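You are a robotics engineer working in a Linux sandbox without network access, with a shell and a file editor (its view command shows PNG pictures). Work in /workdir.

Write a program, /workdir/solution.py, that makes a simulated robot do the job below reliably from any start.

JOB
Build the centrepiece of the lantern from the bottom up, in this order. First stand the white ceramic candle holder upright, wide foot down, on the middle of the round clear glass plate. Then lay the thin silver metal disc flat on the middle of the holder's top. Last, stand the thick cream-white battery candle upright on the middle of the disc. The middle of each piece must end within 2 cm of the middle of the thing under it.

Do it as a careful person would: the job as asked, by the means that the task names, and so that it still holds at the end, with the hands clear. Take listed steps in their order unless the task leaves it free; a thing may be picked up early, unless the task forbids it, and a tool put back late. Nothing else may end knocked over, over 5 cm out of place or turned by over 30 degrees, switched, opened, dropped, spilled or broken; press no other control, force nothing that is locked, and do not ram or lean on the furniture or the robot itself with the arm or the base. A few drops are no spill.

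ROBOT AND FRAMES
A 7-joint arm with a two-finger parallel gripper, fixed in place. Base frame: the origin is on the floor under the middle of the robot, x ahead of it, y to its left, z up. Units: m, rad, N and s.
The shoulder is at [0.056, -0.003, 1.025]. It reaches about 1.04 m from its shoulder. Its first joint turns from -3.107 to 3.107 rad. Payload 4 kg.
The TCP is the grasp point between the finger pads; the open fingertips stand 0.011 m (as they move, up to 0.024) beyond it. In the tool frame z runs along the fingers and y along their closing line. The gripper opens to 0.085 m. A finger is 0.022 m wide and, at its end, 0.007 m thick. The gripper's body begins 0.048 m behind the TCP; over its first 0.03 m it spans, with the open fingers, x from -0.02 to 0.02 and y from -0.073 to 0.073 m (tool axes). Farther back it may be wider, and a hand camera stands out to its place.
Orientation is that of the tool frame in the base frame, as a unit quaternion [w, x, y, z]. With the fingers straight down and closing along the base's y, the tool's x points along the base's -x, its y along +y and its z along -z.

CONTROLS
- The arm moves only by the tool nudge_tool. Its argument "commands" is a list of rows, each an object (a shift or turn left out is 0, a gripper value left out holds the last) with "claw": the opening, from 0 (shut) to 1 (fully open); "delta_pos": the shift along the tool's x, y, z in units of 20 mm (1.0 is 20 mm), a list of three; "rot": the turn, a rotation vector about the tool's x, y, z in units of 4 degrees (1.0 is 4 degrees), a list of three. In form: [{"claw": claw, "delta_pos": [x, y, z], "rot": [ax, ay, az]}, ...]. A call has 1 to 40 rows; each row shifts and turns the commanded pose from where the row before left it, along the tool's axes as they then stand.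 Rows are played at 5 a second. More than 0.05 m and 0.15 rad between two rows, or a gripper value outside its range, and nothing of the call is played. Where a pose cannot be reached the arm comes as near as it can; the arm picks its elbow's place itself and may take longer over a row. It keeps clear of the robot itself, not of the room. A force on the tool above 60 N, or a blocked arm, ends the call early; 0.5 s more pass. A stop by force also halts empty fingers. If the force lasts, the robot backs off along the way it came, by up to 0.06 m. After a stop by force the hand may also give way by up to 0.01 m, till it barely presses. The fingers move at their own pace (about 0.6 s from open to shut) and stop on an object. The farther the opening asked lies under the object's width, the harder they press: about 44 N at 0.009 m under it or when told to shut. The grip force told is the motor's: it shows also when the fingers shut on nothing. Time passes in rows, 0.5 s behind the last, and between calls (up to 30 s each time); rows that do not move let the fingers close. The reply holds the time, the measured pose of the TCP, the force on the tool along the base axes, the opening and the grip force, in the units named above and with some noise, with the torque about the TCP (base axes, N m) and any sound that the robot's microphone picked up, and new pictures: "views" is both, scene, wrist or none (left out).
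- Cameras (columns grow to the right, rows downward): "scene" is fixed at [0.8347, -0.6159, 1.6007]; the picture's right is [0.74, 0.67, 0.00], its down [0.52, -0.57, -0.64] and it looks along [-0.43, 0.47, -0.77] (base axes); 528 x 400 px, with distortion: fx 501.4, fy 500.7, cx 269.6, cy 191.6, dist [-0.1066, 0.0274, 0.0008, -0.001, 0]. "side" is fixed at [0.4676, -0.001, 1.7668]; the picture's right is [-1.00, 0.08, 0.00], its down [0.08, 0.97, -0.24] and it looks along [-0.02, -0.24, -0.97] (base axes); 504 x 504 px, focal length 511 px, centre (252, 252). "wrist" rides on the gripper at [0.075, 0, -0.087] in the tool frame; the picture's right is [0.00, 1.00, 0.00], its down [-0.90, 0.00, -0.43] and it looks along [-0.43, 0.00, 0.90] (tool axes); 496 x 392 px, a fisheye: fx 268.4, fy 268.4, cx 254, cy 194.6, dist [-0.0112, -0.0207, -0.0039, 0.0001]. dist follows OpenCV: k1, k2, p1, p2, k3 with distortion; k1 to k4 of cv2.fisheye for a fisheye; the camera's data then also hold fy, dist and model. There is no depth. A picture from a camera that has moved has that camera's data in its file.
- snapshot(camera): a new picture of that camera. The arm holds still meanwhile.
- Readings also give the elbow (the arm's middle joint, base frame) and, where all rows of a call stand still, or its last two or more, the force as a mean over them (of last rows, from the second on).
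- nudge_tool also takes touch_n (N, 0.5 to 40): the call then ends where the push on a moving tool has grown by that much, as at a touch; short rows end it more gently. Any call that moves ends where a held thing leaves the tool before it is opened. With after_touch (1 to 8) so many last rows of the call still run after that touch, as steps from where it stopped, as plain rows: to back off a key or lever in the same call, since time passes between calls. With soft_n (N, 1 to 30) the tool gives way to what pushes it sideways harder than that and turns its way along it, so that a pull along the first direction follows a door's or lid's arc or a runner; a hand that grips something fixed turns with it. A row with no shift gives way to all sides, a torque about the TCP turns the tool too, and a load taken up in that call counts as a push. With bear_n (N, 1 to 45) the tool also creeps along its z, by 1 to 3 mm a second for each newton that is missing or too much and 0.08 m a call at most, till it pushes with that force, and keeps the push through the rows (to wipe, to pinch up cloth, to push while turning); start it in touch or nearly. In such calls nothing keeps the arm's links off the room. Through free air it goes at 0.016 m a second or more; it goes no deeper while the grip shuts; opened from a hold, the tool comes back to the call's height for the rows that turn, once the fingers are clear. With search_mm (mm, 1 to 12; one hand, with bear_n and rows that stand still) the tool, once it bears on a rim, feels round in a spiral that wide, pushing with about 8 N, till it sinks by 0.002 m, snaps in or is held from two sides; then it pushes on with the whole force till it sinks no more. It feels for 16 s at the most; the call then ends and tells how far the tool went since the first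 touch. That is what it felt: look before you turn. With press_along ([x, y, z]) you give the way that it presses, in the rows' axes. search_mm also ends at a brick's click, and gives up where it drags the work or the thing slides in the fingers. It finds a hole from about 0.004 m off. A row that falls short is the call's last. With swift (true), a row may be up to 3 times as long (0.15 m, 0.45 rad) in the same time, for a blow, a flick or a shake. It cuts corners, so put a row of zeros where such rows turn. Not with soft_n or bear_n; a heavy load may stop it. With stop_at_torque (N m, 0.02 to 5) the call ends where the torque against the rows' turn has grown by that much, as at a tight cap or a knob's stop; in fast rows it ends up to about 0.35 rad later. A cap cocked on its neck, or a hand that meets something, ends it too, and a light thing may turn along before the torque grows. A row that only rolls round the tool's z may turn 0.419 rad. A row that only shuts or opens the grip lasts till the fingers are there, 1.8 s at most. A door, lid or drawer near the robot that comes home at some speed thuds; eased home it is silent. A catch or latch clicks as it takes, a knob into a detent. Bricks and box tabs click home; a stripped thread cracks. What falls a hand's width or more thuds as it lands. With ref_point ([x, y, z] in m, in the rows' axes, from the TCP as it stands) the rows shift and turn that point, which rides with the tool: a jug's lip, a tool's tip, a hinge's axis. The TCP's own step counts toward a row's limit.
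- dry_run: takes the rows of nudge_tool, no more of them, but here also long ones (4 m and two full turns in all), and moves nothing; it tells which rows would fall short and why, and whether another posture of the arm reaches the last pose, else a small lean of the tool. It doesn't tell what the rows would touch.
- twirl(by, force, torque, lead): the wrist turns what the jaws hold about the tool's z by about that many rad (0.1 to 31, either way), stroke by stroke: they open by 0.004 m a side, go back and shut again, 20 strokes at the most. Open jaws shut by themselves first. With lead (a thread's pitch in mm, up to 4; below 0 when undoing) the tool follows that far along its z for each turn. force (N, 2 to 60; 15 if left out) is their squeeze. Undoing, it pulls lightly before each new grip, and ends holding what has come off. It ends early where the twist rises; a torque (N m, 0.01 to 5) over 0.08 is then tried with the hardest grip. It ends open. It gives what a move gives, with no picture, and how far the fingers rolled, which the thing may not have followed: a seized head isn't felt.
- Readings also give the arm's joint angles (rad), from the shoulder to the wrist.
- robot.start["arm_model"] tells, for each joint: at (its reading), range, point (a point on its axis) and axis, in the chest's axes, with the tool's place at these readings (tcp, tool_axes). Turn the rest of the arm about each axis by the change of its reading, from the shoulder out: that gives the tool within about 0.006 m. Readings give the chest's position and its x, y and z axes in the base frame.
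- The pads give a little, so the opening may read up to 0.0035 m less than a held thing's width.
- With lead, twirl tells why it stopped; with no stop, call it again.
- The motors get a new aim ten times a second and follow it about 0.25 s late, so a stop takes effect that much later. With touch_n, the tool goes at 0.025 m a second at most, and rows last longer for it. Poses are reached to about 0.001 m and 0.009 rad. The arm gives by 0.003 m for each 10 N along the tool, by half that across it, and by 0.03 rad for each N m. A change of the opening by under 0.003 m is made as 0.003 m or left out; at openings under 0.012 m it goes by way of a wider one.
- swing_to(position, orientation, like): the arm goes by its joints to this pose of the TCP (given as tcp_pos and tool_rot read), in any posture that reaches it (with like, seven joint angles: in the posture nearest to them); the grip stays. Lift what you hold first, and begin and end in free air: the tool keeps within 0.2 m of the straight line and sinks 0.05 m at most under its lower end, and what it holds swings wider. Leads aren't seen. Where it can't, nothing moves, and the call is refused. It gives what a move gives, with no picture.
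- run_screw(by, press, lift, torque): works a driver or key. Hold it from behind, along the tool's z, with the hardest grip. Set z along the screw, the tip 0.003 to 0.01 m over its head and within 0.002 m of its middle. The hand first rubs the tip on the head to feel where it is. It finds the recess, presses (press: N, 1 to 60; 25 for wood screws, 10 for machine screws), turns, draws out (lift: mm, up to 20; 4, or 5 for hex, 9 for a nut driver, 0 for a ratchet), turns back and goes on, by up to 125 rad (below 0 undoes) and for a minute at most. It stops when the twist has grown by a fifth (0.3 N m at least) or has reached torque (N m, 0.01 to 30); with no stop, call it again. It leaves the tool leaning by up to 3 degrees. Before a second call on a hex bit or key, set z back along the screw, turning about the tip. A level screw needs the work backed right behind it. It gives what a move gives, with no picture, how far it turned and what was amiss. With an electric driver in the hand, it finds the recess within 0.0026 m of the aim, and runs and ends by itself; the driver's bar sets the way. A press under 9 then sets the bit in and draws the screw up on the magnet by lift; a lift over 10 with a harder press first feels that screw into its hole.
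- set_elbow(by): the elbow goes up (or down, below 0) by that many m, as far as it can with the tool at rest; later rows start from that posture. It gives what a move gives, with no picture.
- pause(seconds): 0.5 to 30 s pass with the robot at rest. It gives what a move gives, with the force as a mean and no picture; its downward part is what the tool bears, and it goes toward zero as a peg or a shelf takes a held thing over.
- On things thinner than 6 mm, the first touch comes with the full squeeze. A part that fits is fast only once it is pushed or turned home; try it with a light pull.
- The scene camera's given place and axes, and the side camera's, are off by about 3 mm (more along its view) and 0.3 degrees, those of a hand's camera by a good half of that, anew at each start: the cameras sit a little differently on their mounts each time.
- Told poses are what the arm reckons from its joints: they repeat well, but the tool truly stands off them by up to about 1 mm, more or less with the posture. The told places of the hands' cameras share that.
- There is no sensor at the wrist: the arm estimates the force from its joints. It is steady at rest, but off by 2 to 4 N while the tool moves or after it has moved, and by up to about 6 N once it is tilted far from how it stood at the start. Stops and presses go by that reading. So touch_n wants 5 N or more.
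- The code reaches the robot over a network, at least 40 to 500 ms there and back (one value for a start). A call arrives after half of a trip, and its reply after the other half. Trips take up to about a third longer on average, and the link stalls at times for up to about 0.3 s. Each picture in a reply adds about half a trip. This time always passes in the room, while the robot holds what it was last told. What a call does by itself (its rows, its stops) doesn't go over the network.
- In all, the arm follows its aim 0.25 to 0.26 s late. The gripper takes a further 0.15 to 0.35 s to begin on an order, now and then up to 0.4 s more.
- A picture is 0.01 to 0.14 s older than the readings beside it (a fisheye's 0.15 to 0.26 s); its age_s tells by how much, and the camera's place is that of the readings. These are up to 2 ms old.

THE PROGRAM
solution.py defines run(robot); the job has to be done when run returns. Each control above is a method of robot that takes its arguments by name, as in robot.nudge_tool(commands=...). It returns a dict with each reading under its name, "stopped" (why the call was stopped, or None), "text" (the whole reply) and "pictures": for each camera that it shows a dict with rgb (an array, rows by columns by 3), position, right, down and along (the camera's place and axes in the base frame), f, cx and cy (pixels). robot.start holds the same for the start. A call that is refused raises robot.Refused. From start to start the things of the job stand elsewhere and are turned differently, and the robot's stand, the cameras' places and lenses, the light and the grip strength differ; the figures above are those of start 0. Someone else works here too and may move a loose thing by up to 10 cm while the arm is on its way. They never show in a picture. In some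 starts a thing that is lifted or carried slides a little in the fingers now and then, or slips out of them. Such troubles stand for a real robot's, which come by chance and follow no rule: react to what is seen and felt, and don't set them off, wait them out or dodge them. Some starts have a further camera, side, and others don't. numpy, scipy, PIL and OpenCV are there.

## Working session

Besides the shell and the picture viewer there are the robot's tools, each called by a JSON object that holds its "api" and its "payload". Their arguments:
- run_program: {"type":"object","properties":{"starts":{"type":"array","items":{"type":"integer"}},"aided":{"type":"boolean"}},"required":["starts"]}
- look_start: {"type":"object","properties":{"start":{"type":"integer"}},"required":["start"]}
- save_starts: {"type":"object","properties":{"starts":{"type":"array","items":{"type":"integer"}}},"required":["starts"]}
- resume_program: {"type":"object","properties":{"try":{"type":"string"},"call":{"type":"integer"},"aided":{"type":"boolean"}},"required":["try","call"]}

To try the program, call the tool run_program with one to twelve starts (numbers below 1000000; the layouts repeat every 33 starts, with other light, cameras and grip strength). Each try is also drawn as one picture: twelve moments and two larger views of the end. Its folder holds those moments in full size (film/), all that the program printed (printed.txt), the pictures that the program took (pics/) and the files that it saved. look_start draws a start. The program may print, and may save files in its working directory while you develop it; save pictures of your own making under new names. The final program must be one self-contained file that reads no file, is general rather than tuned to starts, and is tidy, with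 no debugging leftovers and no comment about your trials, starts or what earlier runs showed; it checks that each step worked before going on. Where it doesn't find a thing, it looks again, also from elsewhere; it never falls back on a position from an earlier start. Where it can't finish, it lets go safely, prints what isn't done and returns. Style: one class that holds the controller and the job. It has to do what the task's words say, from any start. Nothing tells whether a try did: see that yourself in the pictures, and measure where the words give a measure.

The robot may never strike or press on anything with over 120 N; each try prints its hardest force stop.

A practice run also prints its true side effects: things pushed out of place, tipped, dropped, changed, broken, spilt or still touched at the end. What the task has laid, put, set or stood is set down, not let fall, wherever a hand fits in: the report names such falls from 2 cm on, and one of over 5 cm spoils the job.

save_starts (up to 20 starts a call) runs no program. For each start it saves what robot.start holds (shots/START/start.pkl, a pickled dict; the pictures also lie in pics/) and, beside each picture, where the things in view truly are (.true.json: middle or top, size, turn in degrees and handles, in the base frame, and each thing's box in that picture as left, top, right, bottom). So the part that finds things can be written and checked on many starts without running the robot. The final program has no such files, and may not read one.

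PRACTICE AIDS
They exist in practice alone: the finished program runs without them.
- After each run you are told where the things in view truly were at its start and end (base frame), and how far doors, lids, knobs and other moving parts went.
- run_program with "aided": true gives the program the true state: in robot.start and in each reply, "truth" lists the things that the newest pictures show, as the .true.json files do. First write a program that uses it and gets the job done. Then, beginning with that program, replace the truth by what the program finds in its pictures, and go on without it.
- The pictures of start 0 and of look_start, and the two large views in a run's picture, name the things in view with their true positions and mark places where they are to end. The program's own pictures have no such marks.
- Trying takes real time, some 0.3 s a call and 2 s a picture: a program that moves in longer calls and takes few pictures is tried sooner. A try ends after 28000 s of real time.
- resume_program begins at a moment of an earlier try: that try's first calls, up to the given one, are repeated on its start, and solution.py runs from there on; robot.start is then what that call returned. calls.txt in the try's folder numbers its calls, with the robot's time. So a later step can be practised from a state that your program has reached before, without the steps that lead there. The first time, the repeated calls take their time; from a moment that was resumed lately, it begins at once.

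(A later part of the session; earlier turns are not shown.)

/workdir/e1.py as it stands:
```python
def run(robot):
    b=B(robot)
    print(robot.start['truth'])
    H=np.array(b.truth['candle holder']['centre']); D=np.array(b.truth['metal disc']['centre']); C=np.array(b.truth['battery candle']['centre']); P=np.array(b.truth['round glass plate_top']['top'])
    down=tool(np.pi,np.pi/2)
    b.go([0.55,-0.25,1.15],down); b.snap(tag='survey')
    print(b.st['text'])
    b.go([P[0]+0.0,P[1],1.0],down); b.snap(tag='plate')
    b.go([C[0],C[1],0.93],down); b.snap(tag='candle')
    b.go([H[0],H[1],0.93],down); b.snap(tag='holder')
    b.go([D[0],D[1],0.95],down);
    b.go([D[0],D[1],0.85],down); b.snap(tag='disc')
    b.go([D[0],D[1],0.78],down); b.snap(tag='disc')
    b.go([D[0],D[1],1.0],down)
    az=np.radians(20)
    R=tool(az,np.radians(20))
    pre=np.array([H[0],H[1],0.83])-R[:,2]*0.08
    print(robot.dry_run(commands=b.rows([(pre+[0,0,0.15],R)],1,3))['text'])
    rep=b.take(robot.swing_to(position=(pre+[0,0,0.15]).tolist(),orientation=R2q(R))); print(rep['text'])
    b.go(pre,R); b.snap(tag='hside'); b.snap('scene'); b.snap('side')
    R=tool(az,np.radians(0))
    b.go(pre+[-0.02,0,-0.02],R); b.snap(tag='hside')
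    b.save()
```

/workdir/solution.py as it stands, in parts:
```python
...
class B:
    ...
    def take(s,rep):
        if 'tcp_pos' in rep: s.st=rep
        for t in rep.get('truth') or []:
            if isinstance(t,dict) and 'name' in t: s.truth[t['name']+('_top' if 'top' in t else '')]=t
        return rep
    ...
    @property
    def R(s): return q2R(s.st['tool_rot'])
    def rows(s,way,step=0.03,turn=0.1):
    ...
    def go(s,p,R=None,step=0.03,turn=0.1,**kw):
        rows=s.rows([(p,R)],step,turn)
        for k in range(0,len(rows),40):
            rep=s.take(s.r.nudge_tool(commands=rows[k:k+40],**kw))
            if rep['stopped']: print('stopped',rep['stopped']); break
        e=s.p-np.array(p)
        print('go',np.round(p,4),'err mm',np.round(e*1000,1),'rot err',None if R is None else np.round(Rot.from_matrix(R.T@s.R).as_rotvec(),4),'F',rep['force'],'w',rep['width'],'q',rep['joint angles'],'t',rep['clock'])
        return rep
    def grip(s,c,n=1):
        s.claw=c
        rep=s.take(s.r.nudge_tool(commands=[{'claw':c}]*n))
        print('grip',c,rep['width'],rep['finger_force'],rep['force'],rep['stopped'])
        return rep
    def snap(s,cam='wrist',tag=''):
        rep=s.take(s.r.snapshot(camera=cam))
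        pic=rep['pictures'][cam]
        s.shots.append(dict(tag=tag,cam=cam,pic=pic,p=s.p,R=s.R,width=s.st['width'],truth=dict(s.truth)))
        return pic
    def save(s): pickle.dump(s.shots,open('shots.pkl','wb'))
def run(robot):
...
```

{"api": "run_program", "payload": {"starts": [0], "aided": true}}

```text
start 0: the program ran to its end; ended at 120 s after 99 calls; force stops 0; side effects: none; picture: runs/005_start0/film.png
truly, at the start (base frame, m): candle holder middle [0.566, -0.347, 0.818], turned -29.0 degrees; round glass plate top [0.651, -0.03, 0.764], turned 0.0 degrees; metal disc middle [0.413, -0.478, 0.762], turned -120.0 degrees; battery candle middle [0.691, -0.254, 0.811], turned -77.0 degrees; metal disc top [0.413, -0.478, 0.763], turned -120.0 degrees; small wooden block middle [0.655, -0.355, 0.765], turned 80.0 degrees; small wooden block middle [0.65, -0.46, 0.765], turned -12.0 degrees; adhesive tube cap middle [0.387, 0.047, 0.779], turned -9.0 degrees
truly, at the end (base frame, m): candle holder middle [0.566, -0.347, 0.818], turned -29.0 degrees; round glass plate top [0.651, -0.03, 0.764], turned 0.0 degrees; metal disc middle [0.413, -0.467, 0.762], turned -121.0 degrees; battery candle middle [0.691, -0.254, 0.811], turned -77.0 degrees; metal disc top [0.413, -0.467, 0.763], turned -121.0 degrees; small wooden block middle [0.65, -0.46, 0.765], turned -12.0 degrees; small wooden block middle [0.655, -0.355, 0.765], turned 80.0 degrees; small wooden block middle [0.688, -0.425, 0.765], turned 8.0 degrees; wooden plaque middle [0.7, -0.58, 0.767], turned 0.0 degrees; small wooden block middle [0.745, -0.465, 0.765], turned 30.0 degrees; wooden finial middle [0.74, -0.36, 0.785], turned 0.0 degrees; square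 base board middle [0.695, -0.72, 0.766], turned 0.0 degrees
': [0.412, -0.477, 0.818], 'size': [0.083, 0.083, 0.003], 'yaw': -120.0, 'tilt': 0, 'foot_top_z': [0.816, 0.82]}
   5 {'delta_pos': [0, 0, 0.5]} {} -> [0.4133, -0.4778, 0.7783] [1.2, -1.1, 1.8] 0.083 43.5  94.4
   25 {'delta_pos': [0, 0, 0.05]} {'touch_n': 5} -> [0.4132, -0.4778, 0.7727] [0.9, -1.3, 1.2] 0.083 43.6 stopped in row 11: the force on the tool changed b 97.4
grip 1.0 0.0853 0.1 [0.8, -1.7, 0.9] None
go [ 0.4132 -0.4779  0.8027] err mm [-0.1 -0.3  0.4] rot err [-0.002 -0.002  0.002] F [1.1, -1.6, 0.3] w 0.0853 q [-0.864, 0.906, 0.148, 1.248, -0.141, 0.998, -2.11] t 99.6
TRY 0.0 0.0
grip 1.0 0.0853 0.0 [1.3, -1.7, 0.4] None
go [ 0.383 -0.478  0.78 ] err mm [-0.6  0.3  0.5] rot err [-0.002 -0.    -0.008] F [1.9, -1.3, 0.0] w 0.0853 q [-0.902, 0.904, 0.145, 1.342, -0.147, 0.908, -2.051] t 102.1
   25 {'delta_pos': [0, 0, 0.05]} {'touch_n': 5} -> [0.3824, -0.4777, 0.7708] [0.7, 0.0, 1.9] 0.0853 0.2 stopped in row 12: the force on the tool changed b 105.3
   6 {'delta_pos': [-0.25, 0, -0.008]} {} -> [0.4133, -0.4772, 0.7722] [-0.8, -0.8, -0.9] 0.0853 0.1  107.2
   1 {'delta_pos': [0, 0, 0.05]} {} -> [0.4131, -0.4774, 0.7713] [-0.2, -0.3, -1.0] 0.0853 0.2  108.1
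grip 0.0 0.0823 43.3 [-0.5, 0.1, 4.6] None
   3 {'delta_pos': [0, 0, -0.1]} {} -> [0.4135, -0.4774, 0.7765] [-0.1, -1.2, -0.3] 0.0823 43.9  111.6
      {'name': 'metal disc', 'centre': [0.413, -0.477, 0.766], 'size': [0.083, 0.083, 0.003], 'yaw': -121.0, 'tilt': 0, 'foot_top_z': [0.764, 0.768]}
   3 {'delta_pos': [0, 0, -0.15]} {} -> [0.4129, -0.4781, 0.7864] [2.0, -1.2, -1.9] 0.0823 43.8  113.3
      {'name': 'metal disc', 'centre': [0.412, -0.478, 0.775], 'size': [0.083, 0.083, 0.003], 'yaw': -121.0, 'tilt': 0, 'foot_top_z': [0.773, 0.777]}
   3 {'delta_pos': [0, 0, -0.25]} {} -> [0.4127, -0.4777, 0.801] [0.1, -0.2, -0.2] 0.0823 43.9  114.9
      {'name': 'metal disc', 'centre': [0.413, -0.478, 0.79], 'size': [0.083, 0.083, 0.003], 'yaw': -121.0, 'tilt': 0, 'foot_top_z': [0.788, 0.792]}
   3 {'delta_pos': [0, 0, -0.5]} {} -> [0.4131, -0.4779, 0.8309] [2.3, -0.8, -0.8] 0.0711 0.1 stopped in row 3: the held thing left the tool; th 116.8
      {'name': 'metal disc', 'centre': [0.413, -0.467, 0.762], 'size': [0.083, 0.083, 0.003], 'yaw': -121.0, 'tilt': 0, 'foot_top_z': [0.76, 0.763]}
grip 1.0 0.0847 0.0 [1.7, -0.5, -0.6] None
go [ 0.4132 -0.4781  0.8609] err mm [0.  0.1 0.4] rot err [-0.    -0.     0.002] F [1.3, 0.3, -0.7] w 0.0847 q [-0.843, 0.834, 0.19, 1.194, -0.155, 1.126, -2.105] t 120.0
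```

```bash
cd /workdir; grep -v '^go' runs/005_start0/printed.txt | sed "s/'name': 'metal disc', //; s/'size': .0.083, 0.083, 0.003., //; s/'delta_pos': //" | cut -c1-150 | head -80
```

```text
TRY 0.94 0.0
grip 1.0 0.0853 0.1 [0.0, -1.3, 0.0] None
   25 {[0, 0, 0.05]} {'touch_n': 5} -> [0.3838, -0.4782, 0.7709] [0.6, -0.9, 1.4] 0.0853 0.5 stopped in row 13: the force on the tool changed b 8.7
   6 {[-0.25, 0, -0.008]} {} -> [0.4137, -0.4778, 0.7714] [0.6, -1.2, -0.2] 0.0853 0.1  10.6
   1 {[0, 0, 0.05]} {} -> [0.4136, -0.4779, 0.7709] [0.8, -0.5, 0.2] 0.0853 0.8  11.5
grip 0.94 0.083 8.5 [0.7, -0.3, 3.3] None
   3 {[0, 0, -0.1]} {} -> [0.4136, -0.4777, 0.7767] [1.9, -0.6, -1.6] 0.083 8.3  14.6
      {'centre': [0.413, -0.477, 0.766], 'yaw': -120.0, 'tilt': 0, 'foot_top_z': [0.765, 0.768]}
   3 {[0, 0, -0.15]} {} -> [0.4134, -0.478, 0.7864] [1.2, -2.2, -1.6] 0.083 8.7  16.2
      {'centre': [0.413, -0.478, 0.776], 'yaw': -120.0, 'tilt': 0, 'foot_top_z': [0.774, 0.777]}
   3 {[0, 0, -0.25]} {} -> [0.4134, -0.478, 0.801] [0.1, 0.1, -0.7] 0.083 8.2  17.8
      {'centre': [0.413, -0.478, 0.79], 'yaw': -120.0, 'tilt': 0, 'foot_top_z': [0.789, 0.792]}
   3 {[0, 0, -0.5]} {} -> [0.4131, -0.4781, 0.8315] [1.0, -1.1, -0.8] 0.083 7.7  19.5
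      {'centre': [0.413, -0.478, 0.821], 'yaw': -120.0, 'tilt': 0, 'foot_top_z': [0.819, 0.822]}
   5 {[0, 0, 0.5]} {} -> [0.4138, -0.478, 0.7806] [1.3, 0.0, 0.4] 0.083 8.7  21.5
   25 {[0, 0, 0.05]} {'touch_n': 5} -> [0.4135, -0.4782, 0.7719] [1.7, -0.4, 0.3] 0.083 7.8 stopped in row 13: the force on the tool changed b 24.9
grip 1.0 0.0853 0.0 [1.8, -0.5, -0.1] None
TRY 0.94 0.002
grip 1.0 0.0853 0.1 [1.3, -2.1, 0.5] None
   25 {[0, 0, 0.05]} {'touch_n': 5} -> [0.3828, -0.478, 0.7709] [0.8, -1.1, 2.2] 0.0853 0.5 stopped in row 12: the force on the tool changed b 33.0
   6 {[-0.25, 0, -0.008]} {} -> [0.4131, -0.4783, 0.772] [0.9, -1.3, -0.3] 0.0853 0.1  34.9
   1 {[0, 0, 0.15000000000000002]} {} -> [0.4134, -0.4786, 0.7708] [1.3, -2.2, 2.8] 0.0853 0.3  35.8
grip 0.94 0.083 8.2 [0.2, -0.2, 5.1] None
   3 {[0, 0, -0.1]} {} -> [0.4131, -0.478, 0.775] [0.8, -0.9, -0.9] 0.083 7.6  38.8
      {'centre': [0.413, -0.477, 0.765], 'yaw': -120.0, 'tilt': 0, 'foot_top_z': [0.763, 0.766]}
   3 {[0, 0, -0.15]} {} -> [0.4135, -0.4776, 0.784] [1.1, -1.6, -1.0] 0.083 7.4  40.5
      {'centre': [0.413, -0.477, 0.774], 'yaw': -120.0, 'tilt': 0, 'foot_top_z': [0.772, 0.775]}
   3 {[0, 0, -0.25]} {} -> [0.4127, -0.478, 0.799] [-0.2, 0.3, -1.2] 0.083 8.0  42.1
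      {'centre': [0.413, -0.478, 0.789], 'yaw': -120.0, 'tilt': 0, 'foot_top_z': [0.787, 0.79]}
   3 {[0, 0, -0.5]} {} -> [0.413, -0.4783, 0.8292] [1.1, 0.1, 0.6] 0.083 7.4  43.7
      {'centre': [0.413, -0.478, 0.818], 'yaw': -120.0, 'tilt': 0, 'foot_top_z': [0.817, 0.82]}
   5 {[0, 0, 0.5]} {} -> [0.4132, -0.478, 0.7791] [1.1, -2.2, -0.1] 0.083 7.9  45.8
   25 {[0, 0, 0.05]} {'touch_n': 5} -> [0.4128, -0.4783, 0.7722] [1.7, -0.4, 1.6] 0.083 8.1 stopped in row 10: the force on the tool changed b 48.6
grip 1.0 0.0853 0.0 [1.7, -0.2, 1.1] None
TRY 0.9 0.002
grip 1.0 0.0853 0.0 [1.9, -1.4, 0.2] None
   25 {[0, 0, 0.05]} {'touch_n': 5} -> [0.3833, -0.478, 0.771] [0.4, -1.2, 1.3] 0.0853 0.4 stopped in row 13: the force on the tool changed b 56.8
   6 {[-0.25, 0, -0.008]} {} -> [0.4134, -0.4785, 0.7724] [0.3, -0.8, 0.0] 0.0853 0.1  58.7
   1 {[0, 0, 0.15000000000000002]} {} -> [0.4134, -0.4785, 0.7708] [-0.1, 0.4, 4.4] 0.0853 0.3  59.6
grip 0.9 0.083 22.3 [-1.0, -0.7, 6.1] None
   3 {[0, 0, -0.1]} {} -> [0.4133, -0.4783, 0.775] [1.0, -1.4, -0.1] 0.083 22.6  63.1
      {'centre': [0.413, -0.478, 0.764], 'yaw': -120.0, 'tilt': 0, 'foot_top_z': [0.763, 0.766]}
   3 {[0, 0, -0.15]} {} -> [0.4133, -0.4783, 0.7845] [2.1, -0.8, -2.0] 0.083 22.0  64.7
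      {'centre': [0.413, -0.478, 0.773], 'yaw': -120.0, 'tilt': 0, 'foot_top_z': [0.772, 0.775]}
   3 {[0, 0, -0.25]} {} -> [0.4137, -0.4783, 0.7993] [0.4, -1.2, -0.1] 0.083 22.4  66.3
      {'centre': [0.413, -0.478, 0.788], 'yaw': -120.0, 'tilt': 0, 'foot_top_z': [0.786, 0.79]}
   3 {[0, 0, -0.5]} {} -> [0.4136, -0.4781, 0.8287] [2.0, -0.2, -1.0] 0.083 22.6  68.0
      {'centre': [0.413, -0.478, 0.818], 'yaw': -120.0, 'tilt': 0, 'foot_top_z': [0.817, 0.82]}
   5 {[0, 0, 0.5]} {} -> [0.413, -0.4781, 0.7784] [1.2, 0.3, 0.9] 0.083 22.4  70.0
   25 {[0, 0, 0.05]} {'touch_n': 5} -> [0.4135, -0.4783, 0.7724] [2.0, 0.1, 0.9] 0.083 22.5 stopped in row 11: the force on the tool changed b 73.0
grip 1.0 0.0853 0.1 [1.8, 0.1, 0.5] None
TRY 0.0 0.002
grip 1.0 0.0853 0.1 [0.0, -0.2, 0.1] None
   25 {[0, 0, 0.05]} {'touch_n': 5} -> [0.3834, -0.4777, 0.771] [1.7, -2.3, 1.0] 0.0853 0.1 stopped in row 13: the force on the tool changed b 81.1
   6 {[-0.25, 0, -0.008]} {} -> [0.4135, -0.4775, 0.7713] [-1.1, -0.3, 0.8] 0.0853 0.1  83.0
   1 {[0, 0, 0.15000000000000002]} {} -> [0.4134, -0.4777, 0.7708] [0.2, 0.3, 3.6] 0.0853 0.0  83.9
grip 0.0 0.083 43.8 [-0.3, -1.0, 5.2] None
   3 {[0, 0, -0.1]} {} -> [0.4135, -0.4776, 0.7753] [1.7, -0.8, -0.8] 0.083 43.3  87.5
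      {'centre': [0.413, -0.477, 0.764], 'yaw': -120.0, 'tilt': 0, 'foot_top_z': [0.763, 0.766]}
   3 {[0, 0, -0.15]} {} -> [0.4133, -0.4775, 0.7847] [0.3, 0.2, -0.9] 0.083 43.7  89.2
      {'centre': [0.413, -0.477, 0.773], 'yaw': -120.0, 'tilt': 0, 'foot_top_z': [0.771, 0.775]}
   3 {[0, 0, -0.25]} {} -> [0.4136, -0.4779, 0.7992] [1.0, -1.8, -0.6] 0.083 43.4  90.8
      {'centre': [0.412, -0.477, 0.788], 'yaw': -121.0, 'tilt': 0, 'foot_top_z': [0.786, 0.79]}
   3 {[0, 0, -0.5]} {} -> [0.4131, -0.4778, 0.8292] [1.7, -0.8, -0.9] 0.083 43.6  92.4
      {'centre': [0.412, -0.477, 0.818], 'yaw': -120.0, 'tilt': 0, 'foot_top_z': [0.816, 0.82]}
   5 {[0, 0, 0.5]} {} -> [0.4133, -0.4778, 0.7783] [1.2, -1.1, 1.8] 0.083 43.5  94.4
   25 {[0, 0, 0.05]} {'touch_n': 5} -> [0.4132, -0.4778, 0.7727] [0.9, -1.3, 1.2] 0.083 43.6 stopped in row 11: the force on the tool changed b 97.4
grip 1.0 0.0853 0.1 [0.8, -1.7, 0.9] None
TRY 0.0 0.0
grip 1.0 0.0853 0.0 [1.3, -1.7, 0.4] None
   25 {[0, 0, 0.05]} {'touch_n': 5} -> [0.3824, -0.4777, 0.7708] [0.7, 0.0, 1.9] 0.0853 0.2 stopped in row 12: the force on the tool changed b 105.3
   6 {[-0.25, 0, -0.008]} {} -> [0.4133, -0.4772, 0.7722] [-0.8, -0.8, -0.9] 0.0853 0.1  107.2
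   1 {[0, 0, 0.05]} {} -> [0.4131, -0.4774, 0.7713] [-0.2, -0.3, -1.0] 0.0853 0.2  108.1
grip 0.0 0.0823 43.3 [-0.5, 0.1, 4.6] None
   3 {[0, 0, -0.1]} {} -> [0.4135, -0.4774, 0.7765] [-0.1, -1.2, -0.3] 0.0823 43.9  111.6
      {'centre': [0.413, -0.477, 0.766], 'yaw': -121.0, 'tilt': 0, 'foot_top_z': [0.764, 0.768]}
   3 {[0, 0, -0.15]} {} -> [0.4129, -0.4781, 0.7864] [2.0, -1.2, -1.9] 0.0823 43.8  113.3
      {'centre': [0.412, -0.478, 0.775], 'yaw': -121.0, 'tilt': 0, 'foot_top_z': [0.773, 0.777]}
   3 {[0, 0, -0.25]} {} -> [0.4127, -0.4777, 0.801] [0.1, -0.2, -0.2] 0.0823 43.9  114.9
      {'centre': [0.413, -0.478, 0.79], 'yaw': -121.0, 'tilt': 0, 'foot_top_z': [0.788, 0.792]}
```

```bash
cd /workdir; cat > aided1.py <<'E'
import pickle
import cv2
import numpy as np
from scipy.spatial.transform import Rotation

TABLE = 0.76
UP = np.array([0.0, 0.0, 1.0])
UPPER_ARM, FOREARM, HAND = 0.421, 0.314, 0.3095
SIDE_DIP = np.radians(20)
DOWN = np.pi / 2
HAND_BALLS = np.array(
    [[0, s * y, z, r] for s in (-1, 1) for y, z, r in
     ((0.047, 0.005, 0.013), (0.052, -0.02, 0.016), (0.056, -0.045, 0.02), (0.053, -0.07, 0.022), (0.02, -0.068, 0.022))]
    + [[0, 0, -0.11, 0.042], [0.075, 0, -0.10, 0.03], [0.06, 0, -0.18, 0.045]]
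    + [[0, 0, -z, 0.05] for z in (0.16, 0.21, 0.26, 0.31)])
SIZE = {'holder': (0.045, 0.116), 'disc': (0.0415, 0.003), 'candle': (0.036, 0.103), 'plate': (0.1, 0.004)}
NAMES = {'holder': 'candle holder', 'disc': 'metal disc', 'candle': 'battery candle', 'plate': 'round glass plate'}


class Slip(Exception):
    pass


class Job:
    def __init__(self, robot):
        self.robot = robot
        self.state = robot.start
        self.claw = 1.0
        self.shots = []
        self.truth = {}
        self.take(robot.start)
        model = robot.start['arm_model']
        self.shoulder = np.array(model['point'][0]) * [1, 1, 0] + robot.start['chest position']

    def take(self, rep):
        self.state = rep
        for t in rep.get('truth') or []:
            for k, n in NAMES.items():
                if t['name'] == n and ('centre' in t or k == 'plate'):
                    t = dict(t); t['pos'] = np.array(t.get('centre') or t['top'])
                    if k in self.truth and np.linalg.norm(self.truth[k]['pos'][:2] - t['pos'][:2]) > 0.01 and self.claw == 1:
                        print('   MOVED', k, self.truth[k]['pos'], t['pos'], t.get('tilt'), 'tcp', rep['tcp_pos'], rep['clock'])
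                    self.truth[k] = t
        return rep

    def snap(self, cam='wrist', tag=''):
        pic = self.take(self.robot.snapshot(camera=cam))['pictures'][cam]
        self.shots.append(dict(tag=tag, cam=cam, pic=pic, p=self.tcp, R=self.axes, width=self.state['width'], truth=dict(self.truth)))
        return pic

    @property
    def tcp(self):
        return np.array(self.state['tcp_pos'])

    @property
    def axes(self):
        return Rotation.from_quat(np.roll(self.state['tool_rot'], -1)).as_matrix()

    @staticmethod
    def flat(a):
        return np.array([np.cos(a), np.sin(a), 0.0])

    def frame(self, heading, dip):
        h = self.flat(heading)
        z = h * np.cos(dip) - UP * np.sin(dip)
        x = h * np.sin(dip) + UP * np.cos(dip)
        return np.column_stack([x, np.cross(z, x), z])

    def pose(self):
        R, q = self.axes, self.state['joint angles']
        a = np.arctan2(R[0, 1], -R[1, 1])
        a += 2 * np.pi * np.round((q[0] + q[6] - a) / (2 * np.pi))
        return np.array([*self.tcp, a, np.arctan2(-R[2, 2], R[:, 2] @ self.flat(a))])

    def bearing(self, p):
        return np.arctan2(p[1] - self.shoulder[1], p[0] - self.shoulder[0])

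    def wrist(self, pose):
        return pose[:3] - HAND * self.frame(*pose[3:])[:, 2] - self.shoulder

    def posture(self, pose, bend):
        w = self.wrist(pose)
        d = min(np.linalg.norm(w), UPPER_ARM + FOREARM - 1e-3)
        q1 = np.arctan2(w[1], w[0])
        q2 = np.arctan2(np.hypot(w[0], w[1]), w[2]) - np.arccos((UPPER_ARM**2 + d * d - FOREARM**2) / (2 * UPPER_ARM * d))
        q4 = np.pi - np.arccos((UPPER_ARM**2 + FOREARM**2 - d * d) / (2 * UPPER_ARM * FOREARM))
        a, b, c = Rotation.from_matrix(self.frame(q1, q2 + q4 - DOWN).T @ self.frame(*pose[3:])).as_euler('ZYZ')
        if bend > 0:
            a, b, c = a - np.copysign(np.pi, a), -b, c - np.copysign(np.pi, c)
        return [q1, q2, 0.0, q4, -a, -b, -c]

    def rows(self, way, step, turn=0.1):
        here, R, rows = self.pose(), self.axes, []
        p = here[:3]
        for goal in way:
            goal = np.array(goal, float)
            d = goal - here
            n = int(max(1, np.ceil(np.linalg.norm(d[:3]) / step), np.ceil(np.linalg.norm(d[3:]) / turn)))
            for k in range(1, n + 1):
                nxt = here + d * k / n
                R1 = self.frame(*nxt[3:])
                rows.append({'claw': self.claw, 'delta_pos': (R.T @ (nxt[:3] - p) / 0.02).tolist(),
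                             'rot': (Rotation.from_matrix(R.T @ R1).as_rotvec() / np.radians(4)).tolist()})
                p, R = nxt[:3], R1
            here = goal
        return rows

    def go(self, *way, step=0.035, turn=0.12, **kw):
        rows = self.rows(way, step, turn)
        for k in range(0, len(rows), 40):
            rep = self.take(self.robot.nudge_tool(commands=rows[k:k + 40], **kw))
            if rep['stopped']:
                break
        e = self.pose() - way[-1]
        print('go', np.round(way[-1], 3), 'err', np.round(e * 1000), 'F', rep['force'], 'w', rep['width'], rep['finger_force'], 'q', np.round(rep['joint angles'], 2), 't', rep['clock'], (rep['stopped'] or '')[:60], [l for l in rep['text'].split('\n') if 'sound' in l or 'hear' in l])
        if rep['stopped'] and 'left the tool' in rep['stopped']:
            raise Slip()
        return rep['stopped']

    def swing(self, pose, bend):
        quat = np.roll(Rotation.from_matrix(self.frame(*pose[3:])).as_quat(), 1)
        like = self.posture(pose, bend)
        rep = self.take(self.robot.swing_to(position=list(pose[:3]), orientation=quat.tolist(), like=[float(v) for v in like]))
        print('swing', np.round(like, 2), rep['joint angles'], rep['clock'], rep['stopped'])

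    def grip(self, width):
        self.claw = float(np.clip(width / 0.0853, 0, 1))
        rep = self.take(self.robot.nudge_tool(commands=[{'claw': self.claw}]))
        print('grip', width, rep['width'], rep['finger_force'], rep['force'], rep['tcp_pos'])

    def clearance(self, pose, things, load=0.0):
        balls = pose[:3] + HAND_BALLS[:, :3] @ self.frame(*pose[3:]).T
        gap = 1.0
        for xy, r, top in things:
            out = np.linalg.norm(balls[:, :2] - xy[:2], axis=1) - r
            over = balls[:, 2] - top
            gap = min(gap, np.min(np.where(over > 0, np.hypot(np.maximum(out, 0), over), out) - HAND_BALLS[:, 3]))
            if load:
                gap = min(gap, np.linalg.norm(pose[:2] - xy[:2]) - r - load)
        return gap

    def reach_cost(self, pose):
        w = self.wrist(pose)
        d = np.linalg.norm(w)
        if d > 0.72 or d < 0.27 or np.hypot(w[0], w[1]) < 0.24:
            return np.inf
        return max(0, 0.36 - d) * 10 + max(0, d - 0.66) * 10

    def way_cost(self, way, things, load=0.0):
        worst_gap, worst_reach = 1.0, 0.0
        for a, b in zip(way, way[1:]):
            n = int(np.linalg.norm((b - a) * [1, 1, 1, 0.25, 0.25]) / 0.025) + 2
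            for s in np.linspace(0, 1, n):
                pose = a + (b - a) * s
                worst_gap = min(worst_gap, self.clearance(pose, things, load))
                worst_reach = max(worst_reach, self.reach_cost(pose))
        return worst_reach + max(0, 0.04 - worst_gap) * 40 + (100 if worst_gap < 0.008 else 0)

    def thing(self, k):
        return self.truth[k]['pos'], SIZE[k][0], self.truth[k]['foot_top_z'][1]

    def at(self, k):
        return self.truth[k]['pos'][:2]

    def view_pose(self, xy, z, height):
        """camera straight down over xy"""
        a = self.bearing(xy)
        for dip in np.radians([65, 55, 45]):
            R = self.frame(a, dip)
            for back in (0, 0.04, 0.08):
                pose = np.array([*(np.array([*xy, z + height]) - back * self.flat(a) - R @ [0.075, 0, -0.087]), a, dip])
                if self.reach_cost(pose) < 0.5:
                    return pose
        return pose

    def side_ends(self, xy, z, things):
        out = []
        for rel in np.radians(np.arange(-110, 111, 10)):
            g = np.array([*xy, z, self.bearing(xy) + rel, SIDE_DIP])
            back = self.shift(g, -0.09)
            high = back + [0, 0, 0.17, 0, 0]
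            c = self.way_cost([high, back, g], things) + 0.3 * abs(rel)
            if c < 50:
                out.append((c, g))
        return sorted(out, key=lambda t: t[0])

    def shift(self, pose, dz, dx=0.0):
        return pose + [*(self.frame(*pose[3:]) @ [dx, 0, dz]), 0, 0]

    def route(self, a, b, things, load):
        d = b - a
        side = np.array([-d[1], d[0], 0, 0, 0]) / (np.hypot(d[0], d[1]) + 1e-9)
        ways = [[a, b]] + [[a, a + d * s + side * o, b] for s in (0.1, 0.5) for o in (-0.14, -0.07, -0.03, 0.03, 0.07, 0.14)]
        costs = [self.way_cost(w, things, load) + sum(np.linalg.norm((q - p)[:2]) for p, q in zip(w, w[1:])) for w in ways]
        return min(costs), ways[int(np.argmin(costs))]

    def put_down(self, goal):
        self.go(goal + [0, 0, 0.008, 0, 0], step=0.01)
        self.go(goal - [0, 0, 0.012, 0, 0], step=0.001, touch_n=6)

    def holder(self):
        for attempt in range(4):
            self.go(self.view_pose(self.at('holder'), TABLE + 0.116, 0.25)); self.snap(tag='holder_top'); self.snap('scene', 'holder_top')
            things = [self.thing('candle')]
            best = None
            up = np.array([0, 0, 0.035, 0, 0])
            for c1, g in self.side_ends(self.at('holder'), TABLE + 0.068, things)[:6]:
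                for c2, e in self.side_ends(self.at('plate'), TABLE + 0.072, things)[:3]:
                    c3, way = self.route(g + up, e + up, things, 0.045)
                    c = c1 + c2 + c3 + 0.2 * abs(g[3] - e[3])
                    if best is None or c < best[0]:
                        best = c, g, e, way
            c, g, e, way = best
            print('plan', c, np.round(way, 3))
            back = self.shift(g, -0.09)
            self.swing(back + [0, 0, 0.17, 0, 0], -1)
            self.snap(tag='holder_high')
            print(self.robot.dry_run(commands=self.rows([back, g, *way, e, self.shift(e, -0.09)], 0.06, 0.3)[:40])['text'])
            self.go(back); self.snap(tag='holder_back')
            if np.linalg.norm(self.at('holder') - g[:2]) > 0.01:
                self.go(back + [0, 0, 0.17, 0, 0]); self.swing(self.view_pose(self.at('holder'), TABLE + 0.116, 0.25), 1)
                continue
            self.go(g, step=0.015); self.snap(tag='holder_at')
            try:
                self.grip(0)
                self.go(way[0], step=0.01); self.snap(tag='holder_lift'); print('  in hand', self.truth['holder'])
                self.go(*way[1:], step=0.02, turn=0.08); self.snap(tag='holder_over'); self.snap('scene', 'holder_over'); print('  in hand', self.truth['holder'])
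                e[:2] = self.tcp[:2] + self.at('plate') - self.at('holder')
                self.put_down(e)
                ok = True
            except Slip:
                ok = False
                self.snap(tag='slip'); self.snap('scene', 'slip'); print('SLIP holder', self.truth['holder'])
            self.grip(1)
            back = self.shift(self.pose(), -0.09)
            self.go(back, step=0.015); self.go(back + [0, 0, 0.17, 0, 0])
            self.swing(self.view_pose(self.at('plate'), TABLE + 0.12, 0.25), 1)
            self.snap(tag='holder_placed'); self.snap('scene', 'holder_placed'); print('  placed', self.truth['holder'], self.at('plate'))
            if ok or self.truth['holder']['tilt'] > 10:
                return ok

    def disc(self):
        for attempt in range(4):
            self.go(self.view_pose(self.at('disc'), TABLE + 0.003, 0.33)); self.snap(tag='disc_top')
            xy = self.at('disc')
            things = [self.thing('candle'), self.thing('holder')]
            g = np.array([*xy, TABLE + 0.011, self.bearing(xy), DOWN])
            while np.linalg.norm(self.wrist(g + [0, 0, 0.03, 0, 0])) > 0.725:
                g[4] -= 0.02
            land = g - [*(0.028 * self.flat(g[3])), 0, 0]
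            self.go(land + [0, 0, 0.13, 0, 0], land + [0, 0, 0.05, 0, 0]); self.snap(tag='disc_hover')
            if np.linalg.norm(self.at('disc') - g[:2]) > 0.005:
                self.go(land + [0, 0, 0.15, 0, 0])
                continue
            self.go(land + [0, 0, 0.01, 0, 0], step=0.015); self.snap(tag='disc_low')
            self.go(land - [0, 0, 0.01, 0, 0], step=0.001, touch_n=5)
            g[2] = self.tcp[2]
            self.go(g + [0, 0, 0.0007, 0, 0], step=0.005); self.snap(tag='disc_slid')
            self.go(g - [0, 0, 0.002, 0, 0], step=0.005)
            try:
                self.grip(0.078)
                self.go(g + [0, 0, 0.03, 0, 0], step=0.005); self.snap(tag='disc_lift'); print('  in hand', self.truth['disc'])
                e = np.array([*self.at('holder'), g[2] + 0.12 + 0.001, self.bearing(self.at('holder')), DOWN])
                stage = e + [*(-0.09 * self.flat(e[3]) + 0.03 * UP), 0, 0]
                rise = self.pose(); rise[2] = stage[2]; rise[:2] -= 0.03 * self.flat(g[3])[:2]
                self.go(rise, stage, step=0.02); self.snap(tag='disc_stage'); print('  in hand', self.truth['disc'])
                e[:2] = self.tcp[:2] + self.at('holder') - self.at('disc')
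                self.go(e + [0, 0, 0.03, 0, 0], step=0.02); self.snap(tag='disc_over')
                self.put_down(e)
                ok = True
            except Slip:
                ok = False
                self.snap(tag='slip'); self.snap('scene', 'slip'); print('SLIP disc', self.truth['disc'])
            self.grip(1)
            p = self.pose()
            self.go(p + [0, 0, 0.02, 0, 0], step=0.005)
            p[2] = TABLE + 0.18
            self.go(p, self.view_pose(self.at('plate'), TABLE + 0.12, 0.22))
            self.snap(tag='disc_placed'); self.snap('scene', 'disc_placed'); print('  placed', self.truth['disc'], self.at('holder'))
            if ok or self.truth['disc']['tilt'] % 180 > 10:
                return ok

    def candle(self):
        dip = np.radians(62)
        for attempt in range(4):
            self.go(self.view_pose(self.at('candle'), TABLE + 0.08, 0.25)); self.snap(tag='candle_top')
            xy = self.at('candle')
            g = np.array([*xy, TABLE + 0.06, self.bearing(xy), dip])
            self.go(g + [0, 0, 0.08, 0, 0]); self.snap(tag='candle_hover')
            if np.linalg.norm(self.at('candle') - g[:2]) > 0.005:
                continue
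            self.go(g, step=0.015); self.snap(tag='candle_at')
            try:
                self.grip(0.062)
                self.go(g + [0, 0, 0.03, 0, 0], step=0.01); self.snap(tag='candle_lift'); print('  in hand', self.truth['candle'])
                e = np.array([*self.at('disc'), g[2] + 0.122, self.bearing(self.at('disc')), dip])
                stage = e + [*(-0.09 * self.flat(e[3]) + 0.03 * UP), 0, 0]
                rise = self.pose(); rise[2] = stage[2]
                self.go(rise, stage, step=0.02); self.snap(tag='candle_stage'); print('  in hand', self.truth['candle'])
                e[:2] = self.tcp[:2] + self.at('disc') - self.at('candle')
                self.go(e + [0, 0, 0.03, 0, 0], step=0.02); self.snap(tag='candle_over')
                self.put_down(e)
                ok = True
            except Slip:
                ok = False
                self.snap(tag='slip'); self.snap('scene', 'slip'); print('SLIP candle', self.truth['candle'])
            self.grip(1)
            p = self.pose()
            self.go(self.shift(p, -0.07), step=0.015)
            self.go(self.view_pose(self.at('plate'), TABLE + 0.2, 0.22))
            self.snap(tag='candle_placed'); self.snap('scene', 'candle_placed'); print('  placed', self.truth['candle'], self.at('disc'))
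            if ok or self.truth['candle']['tilt'] > 10:
                return ok

    def run(self):
        mid = np.mean([self.at(k) for k in NAMES], axis=0)
        self.go(self.view_pose(mid, TABLE, 0.45)); self.snap(tag='survey'); self.snap('scene', 'survey')
        self.go(self.view_pose(self.at('plate'), TABLE, 0.35)); self.snap(tag='plate_top')
        print('RESULT', self.holder() and self.disc() and self.candle())


def run(robot):
    job = Job(robot)
    try:
        job.run()
    finally:
        pickle.dump(job.shots, open('shots.pkl', 'wb'))
E
cp aided1.py solution.py
```

```text
(no output)
```

{"api": "run_program", "payload": {"starts": [0,1], "aided": true}}

```text
start 0: the program crashed; ended at 6 s after 2 calls; force stops 0; side effects: none; picture: runs/006_start0/film.png
truly, at the start (base frame, m): candle holder middle [0.566, -0.347, 0.818], turned -29.0 degrees; round glass plate top [0.651, -0.03, 0.764], turned 0.0 degrees; metal disc middle [0.413, -0.478, 0.762], turned -120.0 degrees; battery candle middle [0.691, -0.254, 0.811], turned -77.0 degrees; metal disc top [0.413, -0.478, 0.763], turned -120.0 degrees; small wooden block middle [0.655, -0.355, 0.765], turned 80.0 degrees; small wooden block middle [0.65, -0.46, 0.765], turned -12.0 degrees; adhesive tube cap middle [0.387, 0.047, 0.779], turned -9.0 degrees
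truly, at the end (base frame, m): candle holder middle [0.566, -0.347, 0.818], turned -29.0 degrees; round glass plate top [0.651, -0.03, 0.764], turned 0.0 degrees; metal disc middle [0.413, -0.478, 0.762], turned -120.0 degrees; battery candle middle [0.691, -0.254, 0.811], turned -77.0 degrees; metal disc top [0.413, -0.478, 0.763], turned -120.0 degrees; small wooden block middle [0.655, -0.355, 0.765], turned 80.0 degrees; wooden finial middle [0.74, -0.36, 0.785], turned 0.0 degrees; small wooden block middle [0.688, -0.425, 0.765], turned 8.0 degrees; small wooden block middle [0.65, -0.46, 0.765], turned -12.0 degrees; round glass plate middle [0.651, -0.03, 0.762], turned 0.0 degrees; wooden slat middle [0.5, 0.019, 0.773], turned 101.0 degrees; wooden slat middle [0.791, -0.105, 0.773], turned 96.0 degrees; small wooden block middle [0.745, -0.465, 0.765], turned 30.0 degrees
go [ 0.553 -0.263  1.099 -0.49   1.134] err [ 1.  1.  0.  5. -3.] F [-0.4, 0.2, 0.8] w 0.0853 0.1 q [-0.88  0.33 -0.55  1.44  0.26  0.99 -0.19] t 5.3  []
Traceback (most recent call last):
  File "solution.py", line 325, in run
    job.run()
    ~~~~~~~^^
  File "solution.py", line 317, in run
    self.go(self.view_pose(mid, TABLE, 0.45)); self.snap(tag='survey'); self.snap('scene', 'survey')
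                                               ~~~~~~~~~^^^^^^^^^^^^^^
  File "solution.py", line 48, in snap
    self.shots.append(dict(tag=tag, cam=cam, pic=pic, p=self.tcp, R=self.axes, width=self.state['width'], truth=dict(self.truth)))
                                                        ^^^^^^^^
  File "solution.py", line 53, in tcp
    return np.array(self.state['tcp_pos'])
                    ~~~~~~~~~~^^^^^^^^^^^
KeyError: 'tcp_pos'

start 1: the program crashed; ended at 5 s after 2 calls; force stops 0; side effects: none; picture: runs/006_start1/film.png
truly, at the start (base frame, m): candle holder middle [0.327, -0.584, 0.818], turned -34.0 degrees; round glass plate top [0.475, -0.446, 0.764], turned -45.0 degrees; metal disc middle [0.128, -0.441, 0.762], turned 179.0 degrees; battery candle middle [0.382, -0.679, 0.811], turned -45.0 degrees; metal disc top [0.128, -0.441, 0.763], turned 179.0 degrees
truly, at the end (base frame, m): candle holder middle [0.327, -0.584, 0.818], turned -34.0 degrees; round glass plate top [0.475, -0.446, 0.764], turned -45.0 degrees; metal disc middle [0.128, -0.441, 0.762], turned 179.0 degrees; battery candle middle [0.382, -0.679, 0.811], turned -45.0 degrees; metal disc top [0.128, -0.441, 0.763], turned 179.0 degrees; round glass plate middle [0.475, -0.446, 0.762], turned -45.0 degrees; small wooden block middle [0.247, -0.679, 0.765], turned 35.0 degrees; wooden finial middle [0.304, -0.742, 0.785], turned -45.0 degrees; wooden slat middle [0.403, -0.304, 0.773], turned 56.0 degrees; wooden slat middle [0.521, -0.598, 0.773], turned 51.0 degrees; small wooden block middle [0.221, -0.752, 0.765], turned -37.0 degrees; small wooden block middle [0.17, -0.75, 0.765], turned -57.0 degrees; loaded glue stick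 middle [0.638, -0.752, 0.918], slid to 0.0 (shut 0.0, open 0.134); adhesive tube cap middle [0.342, -0.205, 0.779], turned -54.0 degrees
truly, parts that move: loaded glue stick slides from 0 (shut) to 134 (open) mm: 0 at the start, 0 to 0 on the way, 0 at the end
go [ 0.314 -0.51   1.099 -1.108  1.134] err [-0. -0.  1. -4. -1.] F [1.0, 1.2, -2.6] w 0.0851 0.0 q [-1.47  0.36 -0.53  1.39  0.26  1.01 -0.19] t 4.4  []
Traceback (most recent call last):
  File "solution.py", line 325, in run
    job.run()
    ~~~~~~~^^
  File "solution.py", line 317, in run
    self.go(self.view_pose(mid, TABLE, 0.45)); self.snap(tag='survey'); self.snap('scene', 'survey')
                                               ~~~~~~~~~^^^^^^^^^^^^^^
  File "solution.py", line 48, in snap
    self.shots.append(dict(tag=tag, cam=cam, pic=pic, p=self.tcp, R=self.axes, width=self.state['width'], truth=dict(self.truth)))
                                                        ^^^^^^^^
  File "solution.py", line 53, in tcp
    return np.array(self.state['tcp_pos'])
                    ~~~~~~~~~~^^^^^^^^^^^
KeyError: 'tcp_pos'
```

```bash
cd /workdir; python3 - <<'E'
s=open('aided1.py').read()
s=s.replace("        self.state = rep\n","        if 'tcp_pos' in rep:\n            self.state = rep\n")
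s=s.replace("'tcp', rep['tcp_pos'], rep['clock'])","'tcp', self.state['tcp_pos'], self.state['clock'])")
s=s.replace("class Slip(Exception):","""import builtins
LOG = open('log.txt', 'w')
def print(*a):
    builtins.print(*a, file=LOG, flush=True)
    if any(k in str(a[0]) for k in ('MOVED', 'SLIP', 'RESULT')): builtins.print(*a)


class Slip(Exception):""")
s=s.replace("self.truth['holder'])","self.tr('holder'))").replace("self.truth['disc'])","self.tr('disc'))").replace("self.truth['candle'])","self.tr('candle'))")
s=s.replace("self.truth['holder'], ","self.tr('holder'), ").replace("self.truth['disc'], ","self.tr('disc'), ").replace("self.truth['candle'], ","self.tr('candle'), ")
s=s.replace("    def at(self, k):","    def tr(self, k):\n        t = self.truth[k]\n        return t['centre'], t['tilt'], 'off', np.round((t['pos'] - self.tcp) * 1000).tolist()\n\n    def at(self, k):")
open('aided1.py','w').write(s)
E
cp aided1.py solution.py
```

```text
(no output)
```

{"api": "run_program", "payload": {"starts": [0,1], "aided": true}}

```text
start 0: the program ran to its end; ended at 149 s after 94 calls; force stops 0; side effects: none; picture: runs/007_start0/film.png
truly, at the start (base frame, m): candle holder middle [0.566, -0.347, 0.818], turned -29.0 degrees; round glass plate top [0.651, -0.03, 0.764], turned 0.0 degrees; metal disc middle [0.413, -0.478, 0.762], turned -120.0 degrees; battery candle middle [0.691, -0.254, 0.811], turned -77.0 degrees; metal disc top [0.413, -0.478, 0.763], turned -120.0 degrees; small wooden block middle [0.655, -0.355, 0.765], turned 80.0 degrees; small wooden block middle [0.65, -0.46, 0.765], turned -12.0 degrees; adhesive tube cap middle [0.387, 0.047, 0.779], turned -9.0 degrees
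truly, at the end (base frame, m): candle holder middle [0.656, -0.035, 0.822], turned -14.0 degrees; round glass plate top [0.651, -0.03, 0.764], turned 0.0 degrees; metal disc middle [0.656, -0.034, 0.882], turned -75.0 degrees; battery candle middle [0.656, -0.035, 0.935], turned -59.0 degrees; metal disc top [0.656, -0.034, 0.883], turned -75.0 degrees; round glass plate middle [0.651, -0.03, 0.762], turned 0.0 degrees; wooden slat middle [0.5, 0.019, 0.773], turned 101.0 degrees; wooden slat middle [0.685, 0.115, 0.773], turned -5.0 degrees; wooden slat middle [0.671, 0.137, 0.773], turned -5.0 degrees; wooden slat middle [0.791, -0.105, 0.773], turned 96.0 degrees; adhesive tube cap middle [0.387, 0.047, 0.779], turned -9.0 degrees; craft adhesive tube middle [0.396, 0.109, 0.771], turned -9.0 degrees; loaded glue stick middle [0.983, -0.13, 0.918], slid to 0.0 (shut 0.0, open 0.134); hot glue gun middle [0.971, -0.169, 0.792], turned 74.0 degrees; small wooden block middle [0.655, -0.355, 0.765], turned 80.0 degrees
truly, parts that move: loaded glue stick slides from 0 (shut) to 134 (open) mm: 0 at the start, 0 to 0 on the way, 0 at the end; battery candle button slides from 0 (shut) to 3 (open) mm: -0 at the start, -0 to -0 on the way, -0 at the end; glue gun trigger turns from 0 (shut) to 20 (open) degrees: -0 at the start, -0 to -0 on the way, -0 at the end; glue gun stand turns from 0 (shut) to 120 (open) degrees: -0 at the start, -0 to -0 on the way, -0 at the end
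SLIP disc ([0.399, -0.473, 0.762], 0, 'off', [-4.0, -7.0, -98.0])
RESULT True

start 1: the program ran to its end; ended at 108 s after 73 calls; force stops 0; side effects: none; picture: runs/007_start1/film.png
truly, at the start (base frame, m): candle holder middle [0.327, -0.584, 0.818], turned -34.0 degrees; round glass plate top [0.475, -0.446, 0.764], turned -45.0 degrees; metal disc middle [0.128, -0.441, 0.762], turned 179.0 degrees; battery candle middle [0.382, -0.679, 0.811], turned -45.0 degrees; metal disc top [0.128, -0.441, 0.763], turned 179.0 degrees
truly, at the end (base frame, m): candle holder middle [0.475, -0.446, 0.822], turned -2.0 degrees; round glass plate top [0.475, -0.446, 0.764], turned -45.0 degrees; metal disc middle [0.476, -0.447, 0.882], turned -146.0 degrees; battery candle middle [0.476, -0.448, 0.935], turned -28.0 degrees; metal disc top [0.476, -0.447, 0.883], turned -146.0 degrees; round glass plate middle [0.475, -0.446, 0.762], turned -45.0 degrees; wooden slat middle [0.403, -0.304, 0.773], turned 56.0 degrees; wooden slat middle [0.601, -0.368, 0.773], turned -50.0 degrees; wooden slat middle [0.607, -0.342, 0.773], turned -50.0 degrees; wooden slat middle [0.521, -0.598, 0.773], turned 51.0 degrees; adhesive tube cap middle [0.342, -0.205, 0.779], turned -54.0 degrees; craft adhesive tube middle [0.393, -0.168, 0.771], turned -54.0 degrees; loaded glue stick middle [0.638, -0.752, 0.918], slid to 0.0 (shut 0.0, open 0.134); hot glue gun middle [0.603, -0.771, 0.792], turned 29.0 degrees; small wooden block middle [0.247, -0.679, 0.765], turned 35.0 degrees
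truly, parts that move: loaded glue stick slides from 0 (shut) to 134 (open) mm: 0 at the start, 0 to 0 on the way, 0 at the end; battery candle button slides from 0 (shut) to 3 (open) mm: -0 at the start, -0 to -0 on the way, -0 at the end; glue gun stand turns from 0 (shut) to 120 (open) degrees: -0 at the start, -0 to -0 on the way, -0 at the end; glue gun trigger turns from 0 (shut) to 20 (open) degrees: -0 at the start, -0 to -0 on the way, -0 at the end
RESULT True
```

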